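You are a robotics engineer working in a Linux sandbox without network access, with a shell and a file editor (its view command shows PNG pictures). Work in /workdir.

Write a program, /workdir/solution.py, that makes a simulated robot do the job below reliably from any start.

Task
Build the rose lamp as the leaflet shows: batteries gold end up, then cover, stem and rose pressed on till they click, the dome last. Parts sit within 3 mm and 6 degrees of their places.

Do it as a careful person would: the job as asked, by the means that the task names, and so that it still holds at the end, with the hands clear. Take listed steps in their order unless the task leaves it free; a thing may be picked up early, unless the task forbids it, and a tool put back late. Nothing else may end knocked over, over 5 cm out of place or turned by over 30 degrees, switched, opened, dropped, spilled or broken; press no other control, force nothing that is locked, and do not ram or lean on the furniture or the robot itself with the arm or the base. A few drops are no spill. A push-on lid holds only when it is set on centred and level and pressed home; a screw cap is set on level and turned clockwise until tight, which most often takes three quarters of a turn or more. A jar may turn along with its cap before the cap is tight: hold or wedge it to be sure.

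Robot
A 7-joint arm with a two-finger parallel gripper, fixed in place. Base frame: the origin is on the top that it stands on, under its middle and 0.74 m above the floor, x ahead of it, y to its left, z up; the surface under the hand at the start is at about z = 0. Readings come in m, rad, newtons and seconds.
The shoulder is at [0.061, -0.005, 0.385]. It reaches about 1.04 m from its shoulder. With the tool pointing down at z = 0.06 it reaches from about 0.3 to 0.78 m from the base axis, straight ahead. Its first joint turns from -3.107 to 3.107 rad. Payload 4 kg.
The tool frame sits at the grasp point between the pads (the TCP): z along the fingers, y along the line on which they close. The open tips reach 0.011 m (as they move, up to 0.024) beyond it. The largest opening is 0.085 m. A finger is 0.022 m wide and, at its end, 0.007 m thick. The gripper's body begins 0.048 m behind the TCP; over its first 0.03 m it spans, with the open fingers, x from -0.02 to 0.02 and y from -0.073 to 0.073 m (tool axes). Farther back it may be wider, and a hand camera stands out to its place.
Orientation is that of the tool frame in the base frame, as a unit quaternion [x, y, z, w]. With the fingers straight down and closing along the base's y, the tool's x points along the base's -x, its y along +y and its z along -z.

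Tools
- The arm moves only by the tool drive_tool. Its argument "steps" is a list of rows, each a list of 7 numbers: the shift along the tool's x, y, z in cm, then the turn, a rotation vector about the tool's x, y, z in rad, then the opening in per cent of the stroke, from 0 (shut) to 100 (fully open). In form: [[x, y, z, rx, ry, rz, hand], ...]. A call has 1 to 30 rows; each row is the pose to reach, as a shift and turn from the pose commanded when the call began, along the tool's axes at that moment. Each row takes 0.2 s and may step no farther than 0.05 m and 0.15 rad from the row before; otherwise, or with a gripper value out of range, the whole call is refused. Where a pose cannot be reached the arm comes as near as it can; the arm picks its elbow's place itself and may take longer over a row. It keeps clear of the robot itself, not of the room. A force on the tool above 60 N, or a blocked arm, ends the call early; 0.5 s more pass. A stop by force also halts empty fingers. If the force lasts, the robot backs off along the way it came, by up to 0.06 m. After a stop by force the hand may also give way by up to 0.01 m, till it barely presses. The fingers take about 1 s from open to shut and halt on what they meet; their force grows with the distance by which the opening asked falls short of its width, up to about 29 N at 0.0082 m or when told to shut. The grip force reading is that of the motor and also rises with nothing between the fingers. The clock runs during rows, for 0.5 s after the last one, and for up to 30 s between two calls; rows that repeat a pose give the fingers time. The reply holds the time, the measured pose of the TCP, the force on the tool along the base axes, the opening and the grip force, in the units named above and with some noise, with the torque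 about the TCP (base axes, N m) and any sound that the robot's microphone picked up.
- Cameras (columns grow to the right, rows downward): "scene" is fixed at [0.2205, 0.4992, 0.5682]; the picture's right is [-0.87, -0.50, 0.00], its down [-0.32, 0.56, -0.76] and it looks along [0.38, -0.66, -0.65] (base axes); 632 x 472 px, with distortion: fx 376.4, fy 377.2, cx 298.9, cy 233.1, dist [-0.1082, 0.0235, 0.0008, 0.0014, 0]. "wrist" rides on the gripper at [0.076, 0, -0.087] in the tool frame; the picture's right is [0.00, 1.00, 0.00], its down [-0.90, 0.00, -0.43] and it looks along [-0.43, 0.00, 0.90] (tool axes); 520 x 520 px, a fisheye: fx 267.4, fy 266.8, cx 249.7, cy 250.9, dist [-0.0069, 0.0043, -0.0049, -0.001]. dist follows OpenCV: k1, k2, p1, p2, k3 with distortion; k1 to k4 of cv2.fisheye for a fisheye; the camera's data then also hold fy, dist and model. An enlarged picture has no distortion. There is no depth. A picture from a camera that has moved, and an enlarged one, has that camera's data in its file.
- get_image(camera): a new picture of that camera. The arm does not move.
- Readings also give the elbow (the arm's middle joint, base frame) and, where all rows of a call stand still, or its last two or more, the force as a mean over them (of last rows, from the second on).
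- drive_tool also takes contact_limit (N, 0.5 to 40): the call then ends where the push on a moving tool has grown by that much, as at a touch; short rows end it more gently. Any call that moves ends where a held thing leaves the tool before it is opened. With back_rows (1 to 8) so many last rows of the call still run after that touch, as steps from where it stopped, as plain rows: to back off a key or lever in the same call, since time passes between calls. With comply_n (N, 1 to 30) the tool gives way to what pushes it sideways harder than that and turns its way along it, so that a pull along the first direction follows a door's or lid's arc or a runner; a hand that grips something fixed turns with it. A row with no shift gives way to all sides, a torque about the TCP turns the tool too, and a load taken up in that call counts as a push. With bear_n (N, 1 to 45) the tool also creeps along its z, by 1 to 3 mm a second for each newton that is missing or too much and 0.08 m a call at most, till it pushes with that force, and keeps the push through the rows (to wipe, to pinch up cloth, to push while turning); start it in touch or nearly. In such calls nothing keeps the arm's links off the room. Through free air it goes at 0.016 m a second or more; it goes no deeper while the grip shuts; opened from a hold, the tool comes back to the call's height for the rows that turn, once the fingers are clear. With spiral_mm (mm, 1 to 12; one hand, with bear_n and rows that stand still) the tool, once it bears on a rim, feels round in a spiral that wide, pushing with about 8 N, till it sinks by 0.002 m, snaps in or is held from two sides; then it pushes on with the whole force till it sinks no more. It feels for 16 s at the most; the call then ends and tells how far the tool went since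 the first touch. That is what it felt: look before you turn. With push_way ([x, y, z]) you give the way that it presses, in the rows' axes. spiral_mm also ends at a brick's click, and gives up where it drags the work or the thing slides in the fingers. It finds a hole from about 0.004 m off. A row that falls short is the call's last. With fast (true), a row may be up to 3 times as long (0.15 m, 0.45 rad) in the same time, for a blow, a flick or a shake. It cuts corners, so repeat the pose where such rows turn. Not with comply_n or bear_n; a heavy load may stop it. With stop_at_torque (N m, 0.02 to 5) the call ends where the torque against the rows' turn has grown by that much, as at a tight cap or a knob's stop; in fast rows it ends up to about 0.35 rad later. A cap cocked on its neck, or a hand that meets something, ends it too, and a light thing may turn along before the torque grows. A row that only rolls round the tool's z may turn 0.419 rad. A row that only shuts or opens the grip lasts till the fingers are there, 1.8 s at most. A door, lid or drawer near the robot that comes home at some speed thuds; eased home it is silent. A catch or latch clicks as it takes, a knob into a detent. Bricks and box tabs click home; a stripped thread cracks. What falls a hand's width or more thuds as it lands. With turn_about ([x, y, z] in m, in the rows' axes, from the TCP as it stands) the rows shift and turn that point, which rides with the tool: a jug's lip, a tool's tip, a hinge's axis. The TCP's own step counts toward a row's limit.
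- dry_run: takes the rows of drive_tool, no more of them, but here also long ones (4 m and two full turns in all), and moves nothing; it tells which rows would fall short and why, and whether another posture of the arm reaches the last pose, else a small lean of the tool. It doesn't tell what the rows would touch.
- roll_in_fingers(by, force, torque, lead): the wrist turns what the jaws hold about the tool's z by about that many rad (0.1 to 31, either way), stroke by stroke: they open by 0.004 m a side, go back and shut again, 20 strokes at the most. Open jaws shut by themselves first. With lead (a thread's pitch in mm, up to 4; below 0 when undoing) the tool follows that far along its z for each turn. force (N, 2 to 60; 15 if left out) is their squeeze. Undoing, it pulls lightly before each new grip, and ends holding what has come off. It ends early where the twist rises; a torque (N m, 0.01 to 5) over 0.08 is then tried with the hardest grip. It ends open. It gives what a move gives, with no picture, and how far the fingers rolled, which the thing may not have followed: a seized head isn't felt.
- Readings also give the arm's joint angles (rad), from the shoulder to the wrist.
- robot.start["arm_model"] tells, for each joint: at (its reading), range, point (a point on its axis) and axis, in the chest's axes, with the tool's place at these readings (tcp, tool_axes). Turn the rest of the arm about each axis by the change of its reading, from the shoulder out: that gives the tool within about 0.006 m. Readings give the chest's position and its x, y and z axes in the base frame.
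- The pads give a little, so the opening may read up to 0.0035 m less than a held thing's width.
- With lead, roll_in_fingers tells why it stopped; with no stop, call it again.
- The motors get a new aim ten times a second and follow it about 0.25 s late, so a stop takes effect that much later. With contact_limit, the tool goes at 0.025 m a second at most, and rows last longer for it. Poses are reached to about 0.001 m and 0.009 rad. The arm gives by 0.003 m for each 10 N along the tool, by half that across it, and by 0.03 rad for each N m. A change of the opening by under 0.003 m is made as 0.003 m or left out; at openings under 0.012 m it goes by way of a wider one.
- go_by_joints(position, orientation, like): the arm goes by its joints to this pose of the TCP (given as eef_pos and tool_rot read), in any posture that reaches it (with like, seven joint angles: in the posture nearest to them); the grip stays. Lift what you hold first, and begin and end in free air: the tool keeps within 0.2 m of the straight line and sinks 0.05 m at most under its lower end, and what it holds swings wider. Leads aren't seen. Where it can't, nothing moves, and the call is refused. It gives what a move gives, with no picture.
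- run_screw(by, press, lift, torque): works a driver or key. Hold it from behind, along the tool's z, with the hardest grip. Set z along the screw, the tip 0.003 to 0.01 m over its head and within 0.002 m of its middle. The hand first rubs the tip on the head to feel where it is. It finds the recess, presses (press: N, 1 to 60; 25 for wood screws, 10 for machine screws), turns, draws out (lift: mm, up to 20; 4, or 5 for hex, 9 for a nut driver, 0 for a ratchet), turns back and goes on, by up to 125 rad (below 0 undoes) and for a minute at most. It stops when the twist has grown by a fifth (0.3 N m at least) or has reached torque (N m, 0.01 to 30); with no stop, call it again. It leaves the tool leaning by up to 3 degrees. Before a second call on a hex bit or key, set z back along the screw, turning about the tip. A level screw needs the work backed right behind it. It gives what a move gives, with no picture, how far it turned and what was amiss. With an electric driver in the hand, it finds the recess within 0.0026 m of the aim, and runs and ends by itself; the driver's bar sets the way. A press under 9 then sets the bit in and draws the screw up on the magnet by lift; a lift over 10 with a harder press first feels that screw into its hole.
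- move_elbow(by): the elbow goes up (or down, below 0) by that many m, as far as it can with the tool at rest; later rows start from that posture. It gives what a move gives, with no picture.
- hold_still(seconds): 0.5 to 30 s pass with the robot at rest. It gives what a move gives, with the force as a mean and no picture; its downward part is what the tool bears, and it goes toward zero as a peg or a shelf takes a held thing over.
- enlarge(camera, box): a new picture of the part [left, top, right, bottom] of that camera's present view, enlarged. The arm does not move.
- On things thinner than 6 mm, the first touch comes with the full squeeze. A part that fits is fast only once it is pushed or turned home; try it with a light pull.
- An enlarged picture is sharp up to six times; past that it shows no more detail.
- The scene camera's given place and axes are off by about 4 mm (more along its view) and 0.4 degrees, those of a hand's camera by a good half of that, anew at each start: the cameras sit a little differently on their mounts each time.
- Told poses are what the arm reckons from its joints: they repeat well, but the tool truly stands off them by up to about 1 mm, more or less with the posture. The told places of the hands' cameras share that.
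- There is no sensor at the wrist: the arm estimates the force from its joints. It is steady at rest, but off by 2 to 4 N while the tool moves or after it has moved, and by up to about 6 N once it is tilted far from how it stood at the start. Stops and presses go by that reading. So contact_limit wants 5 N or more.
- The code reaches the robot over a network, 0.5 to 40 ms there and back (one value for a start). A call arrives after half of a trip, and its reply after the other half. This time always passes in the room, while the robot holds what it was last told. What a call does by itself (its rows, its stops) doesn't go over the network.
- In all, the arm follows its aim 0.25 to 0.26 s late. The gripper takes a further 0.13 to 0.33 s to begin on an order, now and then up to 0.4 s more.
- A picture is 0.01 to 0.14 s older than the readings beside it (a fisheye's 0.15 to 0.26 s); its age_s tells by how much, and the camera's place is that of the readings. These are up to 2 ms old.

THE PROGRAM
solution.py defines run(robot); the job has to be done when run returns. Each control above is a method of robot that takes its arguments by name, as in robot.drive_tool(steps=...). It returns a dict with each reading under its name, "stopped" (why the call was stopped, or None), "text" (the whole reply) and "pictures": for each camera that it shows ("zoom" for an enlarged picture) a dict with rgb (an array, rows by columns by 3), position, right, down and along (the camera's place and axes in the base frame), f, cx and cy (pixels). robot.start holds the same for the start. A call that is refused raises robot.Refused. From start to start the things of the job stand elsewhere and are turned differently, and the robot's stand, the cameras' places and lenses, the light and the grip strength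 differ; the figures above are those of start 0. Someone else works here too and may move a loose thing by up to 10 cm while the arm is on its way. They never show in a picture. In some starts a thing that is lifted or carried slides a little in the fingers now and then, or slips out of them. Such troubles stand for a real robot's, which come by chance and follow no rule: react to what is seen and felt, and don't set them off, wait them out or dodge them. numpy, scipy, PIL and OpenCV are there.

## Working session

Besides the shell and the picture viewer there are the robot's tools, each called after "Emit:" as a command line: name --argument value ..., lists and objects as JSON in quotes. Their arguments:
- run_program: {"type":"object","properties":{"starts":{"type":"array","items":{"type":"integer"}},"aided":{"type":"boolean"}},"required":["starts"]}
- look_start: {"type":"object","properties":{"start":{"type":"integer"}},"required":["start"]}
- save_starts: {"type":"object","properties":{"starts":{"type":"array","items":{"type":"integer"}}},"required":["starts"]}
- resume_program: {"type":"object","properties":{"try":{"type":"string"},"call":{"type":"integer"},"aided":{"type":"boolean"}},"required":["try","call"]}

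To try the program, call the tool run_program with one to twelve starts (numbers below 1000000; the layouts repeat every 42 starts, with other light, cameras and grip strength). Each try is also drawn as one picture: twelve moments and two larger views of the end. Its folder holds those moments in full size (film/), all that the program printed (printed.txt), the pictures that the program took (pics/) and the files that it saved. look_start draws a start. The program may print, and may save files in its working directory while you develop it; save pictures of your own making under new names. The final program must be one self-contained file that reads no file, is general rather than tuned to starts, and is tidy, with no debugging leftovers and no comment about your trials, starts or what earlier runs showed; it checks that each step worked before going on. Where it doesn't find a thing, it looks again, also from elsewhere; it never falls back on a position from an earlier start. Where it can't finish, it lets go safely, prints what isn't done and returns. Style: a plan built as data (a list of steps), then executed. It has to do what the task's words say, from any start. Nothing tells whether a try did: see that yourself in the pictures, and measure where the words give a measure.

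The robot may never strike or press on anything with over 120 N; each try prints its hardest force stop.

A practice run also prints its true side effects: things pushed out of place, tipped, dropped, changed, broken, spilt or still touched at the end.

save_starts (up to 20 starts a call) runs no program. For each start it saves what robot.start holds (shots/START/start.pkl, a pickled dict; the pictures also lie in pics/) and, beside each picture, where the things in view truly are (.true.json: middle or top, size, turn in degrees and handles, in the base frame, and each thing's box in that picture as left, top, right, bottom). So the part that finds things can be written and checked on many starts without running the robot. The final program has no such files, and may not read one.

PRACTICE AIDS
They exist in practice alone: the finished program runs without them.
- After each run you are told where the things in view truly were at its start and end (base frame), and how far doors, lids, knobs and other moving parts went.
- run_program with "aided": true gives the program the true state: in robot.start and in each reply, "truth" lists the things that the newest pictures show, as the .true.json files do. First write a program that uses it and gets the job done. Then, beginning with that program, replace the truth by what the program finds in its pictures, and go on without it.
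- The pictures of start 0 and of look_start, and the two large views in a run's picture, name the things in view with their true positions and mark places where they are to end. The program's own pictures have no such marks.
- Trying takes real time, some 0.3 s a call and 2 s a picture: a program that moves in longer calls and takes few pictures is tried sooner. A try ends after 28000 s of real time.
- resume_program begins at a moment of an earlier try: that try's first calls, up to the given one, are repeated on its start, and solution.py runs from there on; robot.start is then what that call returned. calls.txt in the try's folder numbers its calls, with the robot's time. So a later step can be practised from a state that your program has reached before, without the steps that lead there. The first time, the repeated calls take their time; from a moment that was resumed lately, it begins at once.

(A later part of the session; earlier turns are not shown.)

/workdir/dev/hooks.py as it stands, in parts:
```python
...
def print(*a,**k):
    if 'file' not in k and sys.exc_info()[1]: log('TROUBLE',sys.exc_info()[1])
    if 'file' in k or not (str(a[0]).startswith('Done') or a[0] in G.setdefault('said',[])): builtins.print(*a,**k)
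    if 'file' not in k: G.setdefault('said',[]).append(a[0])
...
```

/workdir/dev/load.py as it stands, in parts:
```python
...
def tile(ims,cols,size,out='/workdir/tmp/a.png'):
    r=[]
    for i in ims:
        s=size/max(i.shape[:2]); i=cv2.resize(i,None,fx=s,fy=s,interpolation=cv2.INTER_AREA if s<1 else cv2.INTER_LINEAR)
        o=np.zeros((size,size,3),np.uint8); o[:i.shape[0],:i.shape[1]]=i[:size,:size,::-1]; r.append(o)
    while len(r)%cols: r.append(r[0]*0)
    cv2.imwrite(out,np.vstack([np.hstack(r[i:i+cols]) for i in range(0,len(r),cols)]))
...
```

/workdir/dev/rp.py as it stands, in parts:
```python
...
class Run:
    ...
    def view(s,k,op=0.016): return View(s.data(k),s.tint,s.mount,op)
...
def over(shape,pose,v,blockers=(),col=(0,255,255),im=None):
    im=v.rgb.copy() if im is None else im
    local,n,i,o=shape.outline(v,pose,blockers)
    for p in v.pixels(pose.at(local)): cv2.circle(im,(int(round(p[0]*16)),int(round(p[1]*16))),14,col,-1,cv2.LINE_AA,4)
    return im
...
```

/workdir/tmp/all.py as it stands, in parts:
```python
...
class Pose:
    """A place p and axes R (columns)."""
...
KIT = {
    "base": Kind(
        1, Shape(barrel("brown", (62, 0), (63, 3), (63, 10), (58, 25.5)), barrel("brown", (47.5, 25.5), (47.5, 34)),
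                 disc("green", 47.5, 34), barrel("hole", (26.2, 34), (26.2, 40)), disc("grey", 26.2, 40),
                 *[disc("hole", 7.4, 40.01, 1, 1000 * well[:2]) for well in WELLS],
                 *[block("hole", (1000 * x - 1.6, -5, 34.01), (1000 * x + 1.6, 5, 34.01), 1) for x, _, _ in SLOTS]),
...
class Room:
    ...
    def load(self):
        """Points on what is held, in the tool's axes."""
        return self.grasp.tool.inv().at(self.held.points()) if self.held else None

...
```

```bash
cd /workdir/dev; cat > t_98.py <<'E'
from rp import *
R=Run('032_start98'); F=pickle.load(open(R.d+'/fits.pkl','rb'))
for f in F:
    if f[0]<=11: print(f[0],f[1],1000*f[2],'->',1000*f[4],'%.2f'%f[6],f[7],1000*f[8], 'yaw %.0f'%np.degrees(Pose(f[4],f[5]).yaw))
f=[x for x in F if x[0]==11 and x[1]==['base']][-1]; R.mount[:]=f[8]
ims=[over(KIT['base'].shape,Pose(f[4],f[5]),R.view(k)) for k in range(8,12)]+[R.view(k).rgb for k in range(4,8)]
tile(ims,4,420)
E
python3 t_98.py
```

```text
3 [] [605. 225.   0.] -> [607.1001 226.6077  -0.0002] 0.59 3 [0. 0. 0. 0. 0. 0.] yaw 45
11 ['base'] [402.3618 108.3857   0.    ] -> [401.9503 107.6696  -0.0012] 0.23 4 [0. 0. 0. 0. 0. 0.] yaw 4
11 ['base'] [402.8712 108.2601  -0.    ] -> [401.948  107.6704  -0.0012] 0.23 4 [0. 0. 0. 0. 0. 0.] yaw 4
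11 ['base'] [395.4323 112.9336   0.    ] -> [393.8994 113.6203   0.0005] 0.17 4 [0. 0. 0. 0. 0. 0.] yaw 3
11 ['base'] [401.948  107.6704  -0.0012] -> [401.0024 109.5124  -0.0012] 0.25 4 [-0.1259 -1.7303 -1.2285  0.8148 -0.7667 -2.6272] yaw 65
```

View /workdir/tmp/a.png

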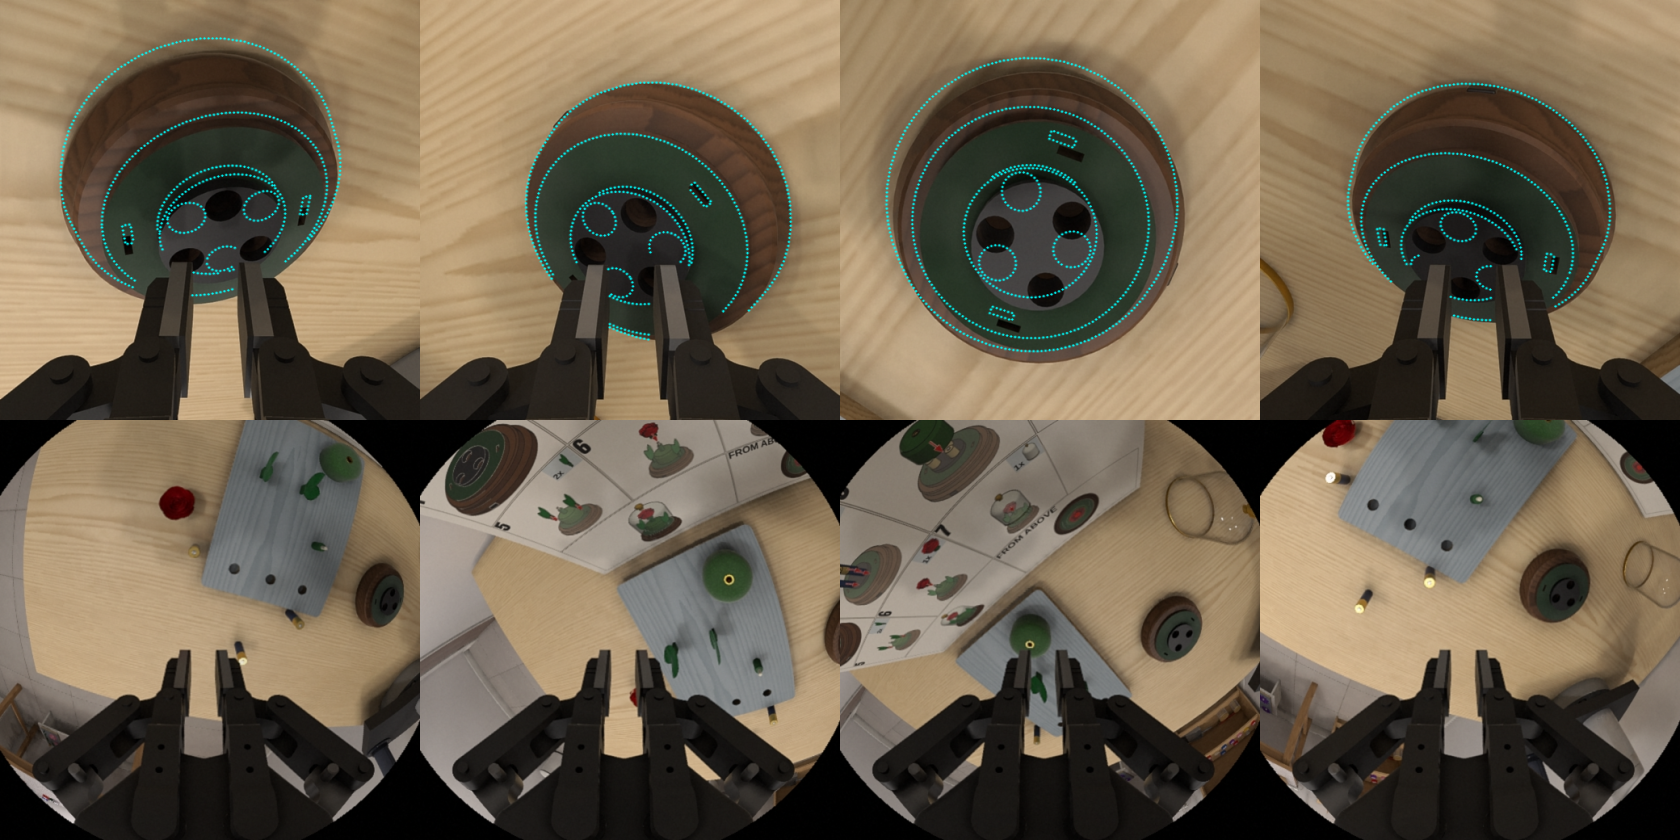

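```bash
cd /workdir; ls; cat build.sh; wc -l src/*.py; cat src/i_scout.py
```

```text
__pycache__
build.sh
dev
log.txt
pics
runs
sheet.py
shots
solution.py
src
start0
tab.py
tmp
#!/bin/bash
cd /workdir; cat src/*.py "$@" > solution.py; python3 -m py_compile solution.py
   172 src/a_geom.py
   233 src/b_arm.py
   154 src/c_cam.py
   173 src/d_shape.py
   108 src/e_kit.py
   167 src/f_find.py
   191 src/g_room.py
   172 src/h_plan.py
   265 src/i_scout.py
   385 src/j_job.py
  2020 total


# ---------------------------------------------------------------- looking round

HIGH = 0.19  # at this height the empty hand passes over every part, wherever that stands
NARROW = 0.016  # fingers that are open this far hide little
Fit = namedtuple("Fit", "score likeness pose floor")


class Scout:
    """Takes the hand through the room and keeps what is known of the room true."""

    def __init__(self, robot):
        self.arm = Arm(robot)
        self.eye = Eye(self.arm)
        self.room = Room(self.arm.chain)
        self.calibrated = False
        self.searches = 0  # how often the whole table was searched in vain

    def travel(self, goal, path=None):
        """Takes the tool to a pose by a clear way, and checks that it got there."""
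        arm, room = self.arm, self.room
        path = path or room.route(arm.pose, goal, arm.opening)
        try:
            if path is None:
                raise Blocked("no clear way leads there")
            arm.sweep(path, room.leeway(path))
            if np.linalg.norm(arm.pose.p - goal.p) > 0.002:
                arm.go(goal)
            if np.linalg.norm(arm.pose.p - goal.p) > 0.005 or angle_between(arm.pose.R[0], goal.R[0]) > 0.05:
                raise Blocked("the arm did not get there")
        except Blocked:
            room.dead_ends.append(goal.at([0, 0, -arm.chain.hand]))
            raise

    def rise(self, height):
        """Goes straight up by this much, as far as the forearm has room."""
        arm, room = self.arm, self.room
        obstacles = Solids(room.fixtures())
        least = min(0, room.arm_room(obstacles, arm.pose))
        path = room.ascent(arm.pose, arm.pose.p[2] + height, 0.01)[1:]
        arm.follow(list(takewhile(lambda pose: room.arm_room(obstacles, pose) >= least, path)))

    def visit(self, point, distances, sights=(), thing=None, lowest=0.0):
        """Goes to where the camera sees a point. Gives the line of sight, or None where there is no such place."""
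        arm = self.arm
        for tool, _ in zip(self.room.viewpoints(point, distances, arm.pose, arm.opening, sights, thing), range(8)):
            path = self.room.route(arm.pose, tool, arm.opening, lowest)
            if path:
                self.travel(tool, path)
                return unit(point - tool.at(CAMERA.p))
        return None

    def masked(self, view):
        """A picture in which what is held counts as part of the hand, unless it is of glass."""
        room = self.room
        if room.held and room.held.name != "dome":
            room.held.pose = self.arm.pose @ room.grasp.tool.inv()
            view.hand += room.held.solids()
        return view

    def overviews(self, spots):
        """Whole pictures from high over some spots."""
        views = []
        for spot in spots:
            if self.visit(spot * [1, 1, 0], (0.22, 0.27, 0.32), lowest=HIGH) is not None:
                views.append(self.masked(self.eye.whole()))
        return views

    def close_views(self, thing, point, radius, count=2):
        """Enlarged pictures of the place round a point, from different sides."""
        views, sights = [], []
        for k in range(count):
            distances = (0.19, 0.24) if k == 2 else (0.075, 0.1, 0.13, 0.17, 0.22, 0.3)
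            far = np.linalg.norm((self.arm.pose.p - point)[:2]) > 0.15
            sight = self.visit(point, distances, sights, thing, HIGH * far)
            if sight is not None:
                sights.append(sight)
                views.append(self.masked(self.eye.zoom(point, radius)))
        return views

    def find_fixtures(self):
        """Finds the table, the board and the leaflet, keeping above the leaflet and below the shelf."""
        arm, room, chain = self.arm, self.room, self.arm.chain
        pictures = arm.robot.start["pictures"]
        room.board, score = find_board([View(pictures["scene"]), self.eye.view(pictures["wrist"])])
        bearing = chain.inward(room.board.p if score > 0.5 else arm.pose.p) + np.pi
        arm.asked = NARROW
        views = []
        for reach, turns in ((0.5, (-0.25, 0.0, 0.25)), (0.38, (0.8, 0.4, -0.4, -0.8))):
            for turn in turns:
                spot = chain.shoulder * [1, 1, 0] + reach * level(bearing + turn) + 0.29 * UP
                station = Pose(spot, aim(chain.inward(spot) - 1.2 * np.sign(turn)))
                arm.sweep(chain.arc(arm.pose, station, arm.q) + [station], 0.04)
                views.append(self.eye.whole())
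            room.table = find_table(views)
            room.board, score = find_board(views)
            leaflet, other = find_leaflet(views, room.table, room.board)
            if min(score, other) > 0.55:
                room.leaflet = leaflet
                self.place_board(views)
                return views
        self.searches += 1
        raise Trouble("the parts board and the leaflet are not to be seen")

    def place_board(self, views):
        """Corrects the board's pose by its outline, and looks for it anew where that doesn't fit."""
        room, leeway = self.room, [0.005, 0.005, 1e-5, 1e-5, 1e-5, 0.03]
        blockers = [s for thing in room.things if thing is not room.held for s in thing.solids()]
        for again in (False, True):
            pose, score = find_board(views) if again else (room.board, 1.0)
            pose, share = fit_outline(BOARD_SHAPE, pose, views, leeway, blockers=blockers)
            if score > 0.55 and share > 0.4:
                room.board = pose if pose.R[0] @ room.board.R[0] > 0 else pose.turned(np.pi)
                return

    def search(self, views, thing=None):
        return Search(self.room, views, [other for other in self.room.things if other not in (thing, self.room.held)])

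    def refit(self, thing, views, reach=0.005, mount=None, propped=False):
        """Corrects the pose of a resting thing by its outline. Gives the share of the outline that is seen.
        Its height and its tilt stay as they are, unless it may be propped on something."""
        turns = thing.name in ("base", "leaf") or abs(thing.pose.axis[2]) < 0.95
        yaw = (0.03 if thing.name == "base" else 0.15) if turns else 1e-4
        leeway = [0.004, 0.004, 0.004, 0.15, 0.15, yaw] if propped else [0.004, 0.004, 1e-5, 1e-4, 1e-4, yaw]
        pose, share = fit_outline(thing.kind.shape, thing.pose, views, leeway, Pose(thing.centre), reach,
                                  self.room.screens(thing), mount)
        if thing.name == "base":
            self.room.set_base(pose)
        thing.pose = pose
        return share

    def locate(self, thing, views):
        """Gives a thing the pose, of those near its own, that suits the pictures best in colours and outline.
        Tells how well the colours agree."""
        search = self.search(views, thing)
        options = [search.polish(thing)] + search.candidates(thing.name, thing.middle, thing.radius + 0.03)
        options.sort(key=lambda pair: -pair[0])

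        def try_out(pose, floor, propped=False):
            thing.pose, thing.floor = pose, floor
            share = self.refit(thing, views, 0.008 if thing.name == "base" else 0.005, propped=propped)
            likeness = search.likeness(thing)
            return Fit(likeness + share, likeness, thing.pose, floor)

        starts = [(other.pose, other.floor) for score, other in options[:5] if score >= 0.6 * options[0][0]]
        best = max((try_out(*start) for start in starts), key=lambda fit: fit.score)
        if thing.name not in ("base", "dome"):
            rolls = (0.0, 0.5, -0.5) if thing.name == "leaf" and best.likeness < 0.85 else (0.0,)
            _, lifted = max((search.polish(Thing(thing.name, pose.turned(roll), floor), True)
                             for (pose, floor), roll in product(starts[:len(rolls)], rolls)), key=lambda pair: pair[0])
            free = max(try_out(best.pose, best.floor, True), try_out(lifted.pose, lifted.floor, True),
                       key=lambda fit: fit.score)
            ups = [fit.pose.R[2] if thing.name == "leaf" else fit.pose.axis for fit in (free, best)]
            least = 0.25 if thing.name == "rose" else 0.12  # uneven petals look like a slight tilt
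            differs = angle_between(*ups) > least or abs((free.pose.p - best.pose.p)[2]) > 0.003
            if differs and free.score > best.score + 0.1:
                best = free
        thing.pose, thing.floor = best.pose, best.floor
        return best.likeness

    def turn_base(self, views):
        """Finds how the base is turned: by its empty wells and slots, which are darker than what lies
        beside them, and by what stands in the others."""
        room, search = self.room, Search(self.room, views, [])
        fitted = room.fitted()
        covered = any(thing.name == "cover" for thing in fitted)
        shown = [thing for thing in fitted if thing.name == "leaf" or (thing.name == "battery" and not covered)]
        holes = [np.outer([1, 0.96, 1.04, 0.87, 1.13], slot) + FELT * UP for slot in SLOTS]
        if not covered:
            holes += [np.array([rot_z(rad(turn)) @ well for turn in (0, -8, 8, -60, 60)]) + DECK * UP for well in WELLS]
        holes = [hole for hole in holes
                 if all(np.linalg.norm((hole[0] - thing.seat.p)[:2]) > 0.005 for thing in fitted)]
        poses = [Pose(room.base.pose.p, rot_z(yaw)) for yaw in rad(np.arange(0, 360, 2))]
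        scores = np.array([sum(search.likeness(Thing(thing.name, pose @ thing.seat)) for thing in shown)
                           for pose in poses])
        for view, hole in product(views, holes):
            points = np.array([pose.at(hole) for pose in poses])
            hidden = Solids(view.hand + room.screens(room.base)).hide(view.pose.p, points.reshape(-1, 3))
            light = np.log(sample(hues(view.rgb)[2], view.pixels(points)))
            darker = np.clip(light[:, 3:].min(axis=1) - light[:, :3].min(axis=1), 0, 0.7)
            scores = scores + darker * ~hidden.reshape(len(poses), -1).any(axis=1) / len(views)
        room.set_base(poses[np.argmax(sum(np.roll(scores, k) for k in (-2, -1, 0, 1, 2)))])

    def turn_stem(self, stem, views):
        """Puts a lying stem the right way round: its light is paler and warmer in colour than its steel plug."""
        def ivory(view, end):
            steps = np.linspace(-1, 1, 9)[:, None]
            across = unit(np.cross(stem.pose.axis, end - view.pose.p))
            pixels = view.pixels((end + 0.003 * steps * stem.pose.axis)[:, None] + 0.002 * steps * across)
            red, blue, light = (sample(image, pixels) for image in hues(view.rgb))
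            return np.median(np.log(light)) + 3 * np.median(red - blue)

        ends, screens = stem.pose.at([0.005 * UP, 0.039 * UP]), self.room.screens(stem)
        views = [view for view in views if not Solids(view.hand + screens).hide(view.pose.p, ends).any()] or views
        if sum(ivory(view, ends[0]) - ivory(view, ends[1]) for view in views) > 0:
            stem.pose = stem.pose @ Pose(stem.length * UP, rot_y(np.pi))

    def measure(self, thing):
        """Looks closely at a thing and corrects its pose. One that isn't there is forgotten."""
        first = thing.name == "base" and not self.calibrated
        before, fresh = thing.pose, not thing.views
        count = 4 if thing.name == "base" else 2 + min(thing.misses, 2)
        for _ in range(3):
            aimed = thing.centre
            thing.views = views = self.close_views(thing, aimed, thing.radius + 0.015, count)
            likeness = self.locate(thing, views) if views else 0.0
            if likeness < 0.25:
                break
            if np.linalg.norm(thing.centre - aimed) > 0.012:
                continue
            if thing.name == "base":
                self.room.set_base(Pose(thing.pose.p, before.R))
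                if fresh or np.linalg.norm(thing.pose.p - before.p) > 0.003:
                    self.turn_base(views)
            if self.refit(thing, views, mount=self.eye.mount if first else None) < 0.12 or likeness < 0.35:
                break
            self.calibrated |= first
            if thing.name == "stem" and abs(thing.pose.axis[2]) < 0.7:
                self.turn_stem(thing, views)
            return True
        self.room.things.remove(thing)
        return False

    def is_there(self, thing, view):
        """Whether a close picture shows a thing where it is thought to be, as far as it can tell."""
        search = self.search([view], thing)
        score, found = search.polish(thing)
        near = np.linalg.norm(found.middle - thing.middle) < 0.005
        return search.agreement(thing, view) is None or (score > 0.25 and near)

    def find_missing(self, views):
        """Adds the parts that the pictures show and the room lacks, and looks closely at the doubtful ones."""
        room, search, doubtful = self.room, self.search(views), []
        for name in KIT:
            for score, thing in search.candidates(name) if room.missing(name) else []:
                apart = all(Solids(other.solids()).gap(thing.middle[None])[0] > 0.004
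                            for other in room.things if other.seat is None and other is not room.held)
                if score > 0.28 and apart and room.missing(name):
                    room.things.append(thing)
                    search.accept(thing)
                    if score < 0.45 or name == "base" or len(views) == 1:
                        doubtful.append(thing)
        for thing in doubtful:
            self.measure(thing)

    def take_stock(self):
        """Checks that the board and every part are where they were, and looks for whatever isn't."""
        room = self.room
        views = [] if room.leaflet else self.find_fixtures()
        resting = [thing for thing in room.things if thing.seat is None and thing is not room.held]
        if resting:
            views = self.overviews(spread([room.board.p] + [thing.centre for thing in resting], 0.2))
            self.place_board(views)
        for thing in resting:
            search = self.search(views, thing)
            if max((search.agreement(thing, view) or 0 for view in views), default=0) < 0.3:
                self.measure(thing)
        corners = room.board.at([[x * BOARD[0], y * BOARD[1], 0] for x, y in ((1, 1), (1, -1), (-1, -1), (-1, 1))])
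        for spots in (corners, None, room.table_spots(0.25), None, room.table_spots(0.15)):
            if not any(map(room.missing, KIT)):
                break
            views = [*views, *self.overviews([] if spots is None else spots)][-16:]
            self.find_missing([self.eye.scene()] if spots is None else views)
        self.searches += any(map(room.missing, KIT))
```

```bash
cd /workdir; cat src/d_shape.py; cat src/c_cam.py; cat dev/t_98.py; cat dev/rp.py
```

```text
# ---------------------------------------------------------------- shapes and their outlines

def ring(radius, z, at=(0.0, 0.0)):
    t = np.linspace(0, 2 * np.pi, 48, endpoint=False)
    return np.column_stack([at[0] + radius * np.cos(t), at[1] + radius * np.sin(t), np.full(len(t), z)])


def barrel(colour, *profile):
    """A convex solid of revolution from its (radius, height) corners, in mm."""
    return colour, np.vstack([ring(r, z) for r, z in profile]) / 1000, 0


def disc(colour, radius, z, facing=1, at=(0.0, 0.0)):
    """A round mark that is seen from above (facing 1) or from below (-1), in mm."""
    return colour, ring(radius, z, at) / 1000, facing


def block(colour, low, high, facing=0):
    return colour, np.array(list(product(*zip(low, high)))) / 1000, facing


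def sheet(colour, outline):
    """A flat figure in the y-z plane, from one half of its outline, in mm."""
    yz = np.vstack([outline, np.array(outline)[::-1] * [-1, 1]])
    return colour, np.column_stack([np.zeros(len(yz)), yz]) / 1000, None


class Shape:
    """A thing drawn as coloured patches (colour, points, facing), stacked along its z axis.
    A patch is the hull of its points; one with facing None is a flat polygon."""

    def __init__(self, *patches):
        self.colours = np.array([patch[0] for patch in patches] + [""])
        self.vague = np.array([patch[0] not in COLOURS for patch in patches] + [False])
        self.facing = [patch[2] for patch in patches]
        self.points = np.vstack([patch[1] for patch in patches])
        self.first = np.cumsum([0] + [len(patch[1]) for patch in patches])
        self.height = np.array([patch[1][:, 2].mean() for patch in patches])

    def draw(self, pixels, eye_height, size):
        """From its points' pixels: a picture of patch numbers (-1 outside) and each patch's border."""
        pixels = np.clip(pixels, -3000, 3000)
        labels = np.full(size[::-1], -1, np.int16)
        borders = []
        for k in np.argsort(-np.abs(self.height - eye_height), kind="stable"):
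            if self.facing[k] and self.facing[k] * (eye_height - self.height[k]) <= 0:
                continue
            index = np.arange(self.first[k], self.first[k + 1])
            if self.facing[k] is not None:
                index = index[cv2.convexHull(pixels[index].astype(np.float32), returnPoints=False)[:, 0]]
            cv2.fillPoly(labels, [np.round(pixels[index] * 16).astype(np.int32)], int(k), shift=4)
            borders.append((k, index))
        return labels, borders

    def stamp(self, view, pose, floor=0.0):
        """The part of a picture round the thing, as slices, and the patch numbers there."""
        points = pose.at(self.points)
        points[:, 2] = np.maximum(points[:, 2], floor)
        pixels, eye = view.pixels(points), view.pose.p
        margin = 2 + 0.005 * view.f[0] / np.linalg.norm(pose.p - eye)
        low = np.clip(pixels.min(axis=0) - margin, 0, view.size - 1).astype(int)
        high = np.clip(pixels.max(axis=0) + margin + 1, low + 1, view.size).astype(int)
        labels, _ = self.draw(pixels - low, (eye - pose.p) @ pose.axis, tuple(high - low))
        return (slice(low[1], high[1]), slice(low[0], high[0])), labels

    def outline(self, view, pose, blockers=(), spacing=5.0):
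        """Points on the visible borders between colours: their places on the thing, their outward
        normals in the picture and the colours inside and outside."""
        pixels, eye = np.clip(view.pixels(pose.at(self.points)), -3000, 3000), view.pose.p
        labels, borders = self.draw(pixels, (eye - pose.p) @ pose.axis, tuple(view.size))
        rank = np.full(len(self.colours), -1)
        rank[[k for k, _ in borders]] = np.arange(len(borders))
        rows = []
        for k, i in borders:
            j = np.roll(i, -1)
            edge = pixels[j] - pixels[i]
            length = np.linalg.norm(edge, axis=1)
            ends = np.cumsum(length)
            marks = np.arange(spacing / 2, ends[-1], spacing)
            side = np.searchsorted(ends, marks)
            rest = ((ends[side] - marks) / length[side])[:, None]
            sense = np.sign(np.sum(pixels[i, 0] * pixels[j, 1] - pixels[j, 0] * pixels[i, 1]))
            rows.append(np.column_stack([self.points[i[side]] * rest + self.points[j[side]] * (1 - rest),
                                         sense * unit(edge[side][:, ::-1] * [1, -1]), np.full(len(side), k)]))
        rows = np.vstack(rows)
        at = view.pixels(pose.at(rows[:, :3]))
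        keep = view.shows(at, 6)
        if view.hand or blockers:
            keep &= ~Solids([*view.hand, *blockers]).hide(eye, pose.at(rows[:, :3]))
        local, normal, patch, at = rows[keep, :3], rows[keep, 3:5], rows[keep, 5].astype(int), at[keep]
        inner, outer = (labels[tuple(np.round(at + s * normal).astype(int).T[::-1])] for s in (-2, 2))
        keep = (inner == patch) & (self.colours[outer] != self.colours[patch]) & (rank[outer] < rank[patch])
        return local[keep], normal[keep], self.colours[patch[keep]], self.colours[outer[keep]]


def find_edges(view, at, normal, inside, outside, reach):
    """Searches along each normal for the border. Gives its offset in pixels and its strength."""
    width = 2 if reach <= 4 else 4
    steps = np.arange(-reach - width - 1, reach + width + 2, dtype=np.float32)
    tangent = normal[:, ::-1] * [1, -1]
    lines = at[:, None] + steps[None, :, None] * normal[:, None]

    def jump(profile):
        total = np.cumsum(profile, axis=1)
        n = len(steps) - 2 * width
        before = total[:, width - 1:width - 1 + n] - total[:, :n] + profile[:, :n]
        return (total[:, 2 * width:] - total[:, width:width + n] - before) / width

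    rgb = sum(sample(view.rgb, lines + s * tangent[:, None]).astype(np.float32) for s in (-1.5, 0, 1.5)) / 3
    contrast = np.linalg.norm(jump(rgb), axis=2)
    fits = np.zeros(lines.shape[:2], np.float32)
    for names, sign in ((inside, -1), (outside, 1)):
        for name in set(names) & set(COLOURS):
            fits[names == name] += sign * sample(view.colour(name), lines[names == name])
    offsets = steps[width:-width]
    score = (np.clip(jump(fits), -0.1, 1) + 0.15) * np.sqrt(contrast) * np.exp(-0.4 * (offsets / (reach + 1)) ** 2)
    rows = np.arange(len(at))
    best = 1 + np.argmax(score[:, 1:-1], axis=1)
    for _ in range(2):
        near = np.clip(best[:, None] + [-1, 0, 1], 1, len(offsets) - 2)
        best = near[rows, np.argmax(contrast[rows[:, None], near], axis=1)]
    left, peak, right = (contrast[rows, best + s] for s in (-1, 0, 1))
    shift = np.clip(0.5 * (left - right) / np.minimum(left - 2 * peak + right, -1e-3), -1, 1)
    strength = soft(peak - 14, 8) * (peak >= np.maximum(left, right)) * soft(score[rows, best] - 1.2, 1.0)
    return offsets[best] + shift, strength


def fit_outline(shape, pose, views, leeway, frame=None, reach=0.006, blockers=(), mount=None):
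    """Moves a shape till its outline lies on the edges in the pictures.

    leeway tells how far the given pose may be off: shifts along and turns about the axes of the
    frame. With mount, the wrist camera's correction is fitted too, in place.
    Gives the pose and the share of the outline that lies on an edge."""
    frame = frame or Pose(pose.p)
    scale = np.array([*leeway, *([0.003] * 3 + [0.005] * 3 if mount is not None else [])], float)
    x = np.zeros(len(scale))
    if mount is not None:
        x[6:] = mount / scale[6:]

    def place(x):
        step = x * scale
        if mount is not None:
            mount[:] = step[6:]
        return frame @ Pose(step[:3], spin(step[3:6])) @ frame.inv() @ pose

    def misses(x):
        now = place(x)
        return np.concatenate([np.sum((view.pixels(now.at(local)) - goal) * normal, axis=1)
                               for view, local, normal, goal in edges])

    for span in [reach / 2 ** k for k in range(6) if reach / 2 ** k > 0.0006] + [0.0005]:
        now, edges, strength, scatter = place(x), [], [], []
        for view in views:
            local, normal, inside, outside = shape.outline(view, now, blockers)
            if len(local):
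                per_metre = view.f[0] / np.linalg.norm(now.at(local.mean(axis=0)) - view.pose.p)
                pixels = int(np.clip(round(span * per_metre), 3, 60))
                at = view.pixels(now.at(local))
                offset, found = find_edges(view, at, normal, inside, outside, pixels)
                edges.append((view, local, normal, at + normal * offset[:, None]))
                strength += list(found)
                scatter += [max(0.7, pixels / 5)] * len(found)
        if len(strength) < 12:
            return now, 0.0
        strength, scatter = np.array(strength), np.array(scatter)
        for widen in (3.0, 1.5, 1.0, 1.0):
            miss = misses(x) / scatter
            slope = np.column_stack([(misses(x + 1e-3 * e) / scatter - miss) / 1e-3 for e in np.eye(len(x))])
            weight = 0.25 * strength / (1 + (miss / widen) ** 2) ** 1.5
            x = x - np.linalg.solve(slope.T @ (slope * weight[:, None]) + np.eye(len(x)), slope.T @ (weight * miss) + x)
    return place(x), float(np.mean((strength > 0.3) & (np.abs(misses(x)) < 1.5)))


# ---------------------------------------------------------------- pictures

def soft(x, width):
    return np.clip(0.5 + x / (2 * width), 0, 1)


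def sample(image, pixels):
    pixels = pixels.astype(np.float32)
    return cv2.remap(image, pixels[..., 0], pixels[..., 1], cv2.INTER_LINEAR, borderMode=cv2.BORDER_REPLICATE)


def hues(rgb):
    """For each pixel: log(red / green), log(blue / green) and the brightness, 1 for the lit table."""
    rgb = cv2.GaussianBlur(np.asarray(rgb, np.float32), (0, 0), 0.8) + 4
    light = rgb.max(axis=2) / max(np.percentile(rgb[::4, ::4, 0], 90), 130)
    return np.log(rgb[..., 0] / rgb[..., 1]), np.log(rgb[..., 2] / rgb[..., 1]), light


def tint_of(rgb):
    """A camera's colour cast, judged by the wooden table."""
    a, b, light = hues(rgb)
    tint = (0.0, 0.0)
    for _ in range(5):
        red, blue = a - 0.12 - tint[0], b + 0.25 - tint[1]
        wood = (np.abs(red) < 0.14) & (np.abs(red - blue) < 0.15) & (light > 0.7)
        if wood.sum() > 200:
            tint = (np.median(a[wood]) - 0.12, np.median(b[wood]) + 0.25)
    return tint


# How much a pixel looks like a colour, from its hues.
COLOURS = {
    "green": lambda a, b, v: soft(np.minimum(-a, 0.02 - b) - 0.07, 0.05) * soft(-a - b - 0.14, 0.06),
    "red": lambda a, b, v: soft(a - 0.75, 0.15) * soft(a - b - 0.6, 0.15) * soft(b + 0.45, 0.15),
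    "gold": lambda a, b, v: (soft(-b - 0.5 * a - 0.36, 0.07) * soft(a + 0.03, 0.05) * soft(-b - 1.6 * a, 0.1)
                             * soft(v - 0.3, 0.1)),
    "navy": lambda a, b, v: (soft(0.43 + 1.2 * np.maximum(b - 0.03, 0) - v, 0.07) * soft(b + 0.16, 0.06)
                             * soft(0.2 - a, 0.05) * soft(a + 1.5 * b + 0.15, 0.1)),
    "brown": lambda a, b, v: soft(a - 0.24, 0.06) * soft(0.75 - a, 0.1) * soft(b + 0.55, 0.1) * soft(0.85 - v, 0.1),
    "grey": lambda a, b, v: soft(0.13 - np.abs(a), 0.05) * soft(0.17 - np.abs(b), 0.05) * soft(0.7 - v, 0.1),
    "hole": lambda a, b, v: soft(0.24 - v, 0.08),
    "dark": lambda a, b, v: soft(0.4 - v, 0.1) * soft(0.17 - np.abs(a), 0.06),
    "board": lambda a, b, v: soft(b - a - 0.01, 0.025) * soft(0.1 - np.abs(b), 0.03) * soft(v - 0.35, 0.08),
    "paper": lambda a, b, v: soft(b + 0.16, 0.04) * soft(a - b - 0.02, 0.03) * soft(v - 0.55, 0.1),
    "table": lambda a, b, v: (soft(a - b - 0.26, 0.04) * soft(b + 0.42, 0.05) * soft(0.24 - a, 0.04)
                              * soft(v - 0.35, 0.1)),
}


class View:
    """One picture with its camera. For the wrist camera, mount holds the correction of its told place
    (first three numbers) and axes (last three), and opening tells where the fingers hide things."""

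    def __init__(self, data, tint=None, mount=None, opening=None):
        self.rgb = np.asarray(data["rgb"])
        self.tint = tint or tint_of(self.rgb)
        u, _, v = np.linalg.svd(np.column_stack([data["right"], data["down"], data["along"]]))
        self.told = Pose(data["position"], u @ v)
        self.mount = mount
        tool = self.told @ CAMERA.inv()
        self.hand = [] if opening is None else [solid(tool, *corners) for corners in hand_blocks(opening)]
        self.f = np.array([data["f"], data.get("fy", data["f"])])
        self.centre = np.array([data["cx"], data["cy"]])
        self.model = data.get("model")
        self.dist = np.array(data["dist"], float) if self.model else None
        self.size = np.array(self.rgb.shape[1::-1])
        self.maps = {}

    @property
    def pose(self):
        return self.told if self.mount is None else self.told @ Pose(self.mount[:3], spin(self.mount[3:]))

    def pixels(self, points, pose=None):
        """Where points lie in the picture."""
        pose = pose or self.pose
        v = (np.asarray(points, float) - pose.p) @ pose.R
        if self.model == "fisheye":
            r = np.maximum(np.linalg.norm(v[..., :2], axis=-1, keepdims=True), 1e-12)
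            t = np.minimum(np.arctan2(r, v[..., 2:]), 1.45)
            xy = v[..., :2] / r * t * (1 + sum(k * t ** (2 * i + 2) for i, k in enumerate(self.dist)))
        else:
            xy = v[..., :2] / np.maximum(v[..., 2:], 1e-4)
            if self.model:
                square = np.minimum(np.sum(xy ** 2, axis=-1, keepdims=True), 3.0)
                xy = xy * (1 + self.dist[0] * square + self.dist[1] * square ** 2)
        return xy * self.f + self.centre

    def rays(self, pixels):
        """The directions, in the base frame, in which pixels look."""
        xy = (np.asarray(pixels, float) - self.centre) / self.f
        if self.model == "fisheye":
            r = t = np.maximum(np.linalg.norm(xy, axis=-1, keepdims=True), 1e-12)
            for _ in range(5):
                t = r / (1 + sum(k * t ** (2 * i + 2) for i, k in enumerate(self.dist)))
            v = np.concatenate([xy / r * np.sin(t), np.cos(t)], -1)
        else:
            v = unit(np.concatenate([xy, np.ones_like(xy[..., :1])], -1))
        return v @ self.pose.R.T

    def ground(self, pixels, height):
        """Where the rays through these pixels meet a level plane."""
        rays, eye = self.rays(pixels), self.pose.p
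        return eye + rays * (height - eye[2]) / np.minimum(rays[..., 2:], -1e-3)

    def shows(self, pixels, margin=0):
        return np.all((pixels >= margin) & (pixels <= self.size - 1 - margin), axis=-1)

    def colour(self, name):
        """How much each pixel looks like a colour, from 0 to 1."""
        if name not in self.maps:
            a, b, light = hues(self.rgb)
            self.maps[name] = COLOURS[name](a - self.tint[0], b - self.tint[1], light).astype(np.float32)
        return self.maps[name]

    def clear(self):
        """The pixels that show the room, not the hand or the rim of the lens."""
        if "clear" not in self.maps:
            grid = np.stack(np.meshgrid(*[np.arange(1.5, n, 4) for n in self.size]), -1)
            rays, eye = self.rays(grid).reshape(-1, 3), self.told.p
            clear = rays @ self.told.axis > np.cos(rad(61))
            if self.hand:
                clear &= ~Solids(self.hand).hide(eye, eye + rays, 0.002)
            self.maps["clear"] = cv2.resize(clear.reshape(grid.shape[:2]).astype(np.uint8), self.rgb.shape[1::-1]) > 0
        return self.maps["clear"]


class Eye:
    """The wrist camera. Its pictures lag, so the arm rests a moment before each."""

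    def __init__(self, arm):
        self.arm = arm
        self.mount = np.zeros(6)
        self.lens = View(arm.robot.start["pictures"]["wrist"])

    def view(self, data):
        return View(data, self.lens.tint, self.mount, self.arm.opening)

    def whole(self):
        self.arm.follow([self.arm.pose])
        return self.view(self.arm.robot.get_image(camera="wrist")["pictures"]["wrist"])

    def scene(self):
        return View(self.arm.robot.get_image(camera="scene")["pictures"]["scene"])

    def zoom(self, point, radius):
        """An enlarged picture of the ball of this radius round a point."""
        self.arm.follow([self.arm.pose])
        camera = self.arm.pose @ CAMERA
        half = np.clip(self.lens.f[0] * radius / np.linalg.norm(point - camera.p), 40, 170)
        middle = np.clip(self.lens.pixels(point, camera), half, self.lens.size - 1 - half)
        box = [int(round(x)) for x in (*(middle - half), *(middle + half))]
        return self.view(self.arm.robot.enlarge(camera="wrist", box=box)["pictures"]["zoom"])
from rp import *
R=Run('032_start98'); F=pickle.load(open(R.d+'/fits.pkl','rb'))
for f in F:
    if f[0]<=11: print(f[0],f[1],1000*f[2],'->',1000*f[4],'%.2f'%f[6],f[7],1000*f[8], 'yaw %.0f'%np.degrees(Pose(f[4],f[5]).yaw))
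f=[x for x in F if x[0]==11 and x[1]==['base']][-1]; R.mount[:]=f[8]
ims=[over(KIT['base'].shape,Pose(f[4],f[5]),R.view(k)) for k in range(8,12)]+[R.view(k).rgb for k in range(4,8)]
tile(ims,4,420)
from load import *
import time,re
g=src(); globals().update(g)
NAMES={'base':'lamp base','dome':'lamp dome','cover':'battery cover','rose':'lamp rose','leaf':'leaf pick','battery':'battery','stem':'light stem'}
class Run:
    def __init__(s,name):
        s.d=sorted(glob.glob(f'/workdir/runs/{name}'))[-1]; s.s=int(s.d.split('start')[1])
        s.f=sorted(glob.glob(f'{s.d}/pics/*.png'),key=lambda x:(int(x.split('/')[-1].split('_')[0]),x))[1:]
        s.mount=np.zeros(6); s.tint=None; s.tint=s.view(0).tint
    def data(s,k):
        j=json.load(open(s.f[k][:-4]+'.json')); j['rgb']=cv2.imread(s.f[k])[:,:,::-1].copy(); return j
    def view(s,k,op=0.016): return View(s.data(k),s.tint,s.mount,op)
    def whole(s,a,b): return [s.view(k) for k in range(a,min(b+1,len(s.f))) if 'wrist' in s.f[k]]
    def room(s):
        r=Room(Chain(start(s.s%42 if s.s%42<31 else 0))); vs=s.whole(1,3); r.table=find_table(vs); r.board=find_board(vs)[0]; r.leaflet=find_leaflet(vs,r.table,r.board)[0]; return r
def over(shape,pose,v,blockers=(),col=(0,255,255),im=None):
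    im=v.rgb.copy() if im is None else im
    local,n,i,o=shape.outline(v,pose,blockers)
    for p in v.pixels(pose.at(local)): cv2.circle(im,(int(round(p[0]*16)),int(round(p[1]*16))),14,col,-1,cv2.LINE_AA,4)
    return im
def crop(im,c,h):
    c=np.round(c).astype(int); return cv2.copyMakeBorder(im,h+600,h+600,h+600,h+600,0)[c[1]+600:c[1]+2*h+600,c[0]+600:c[0]+2*h+600]
```

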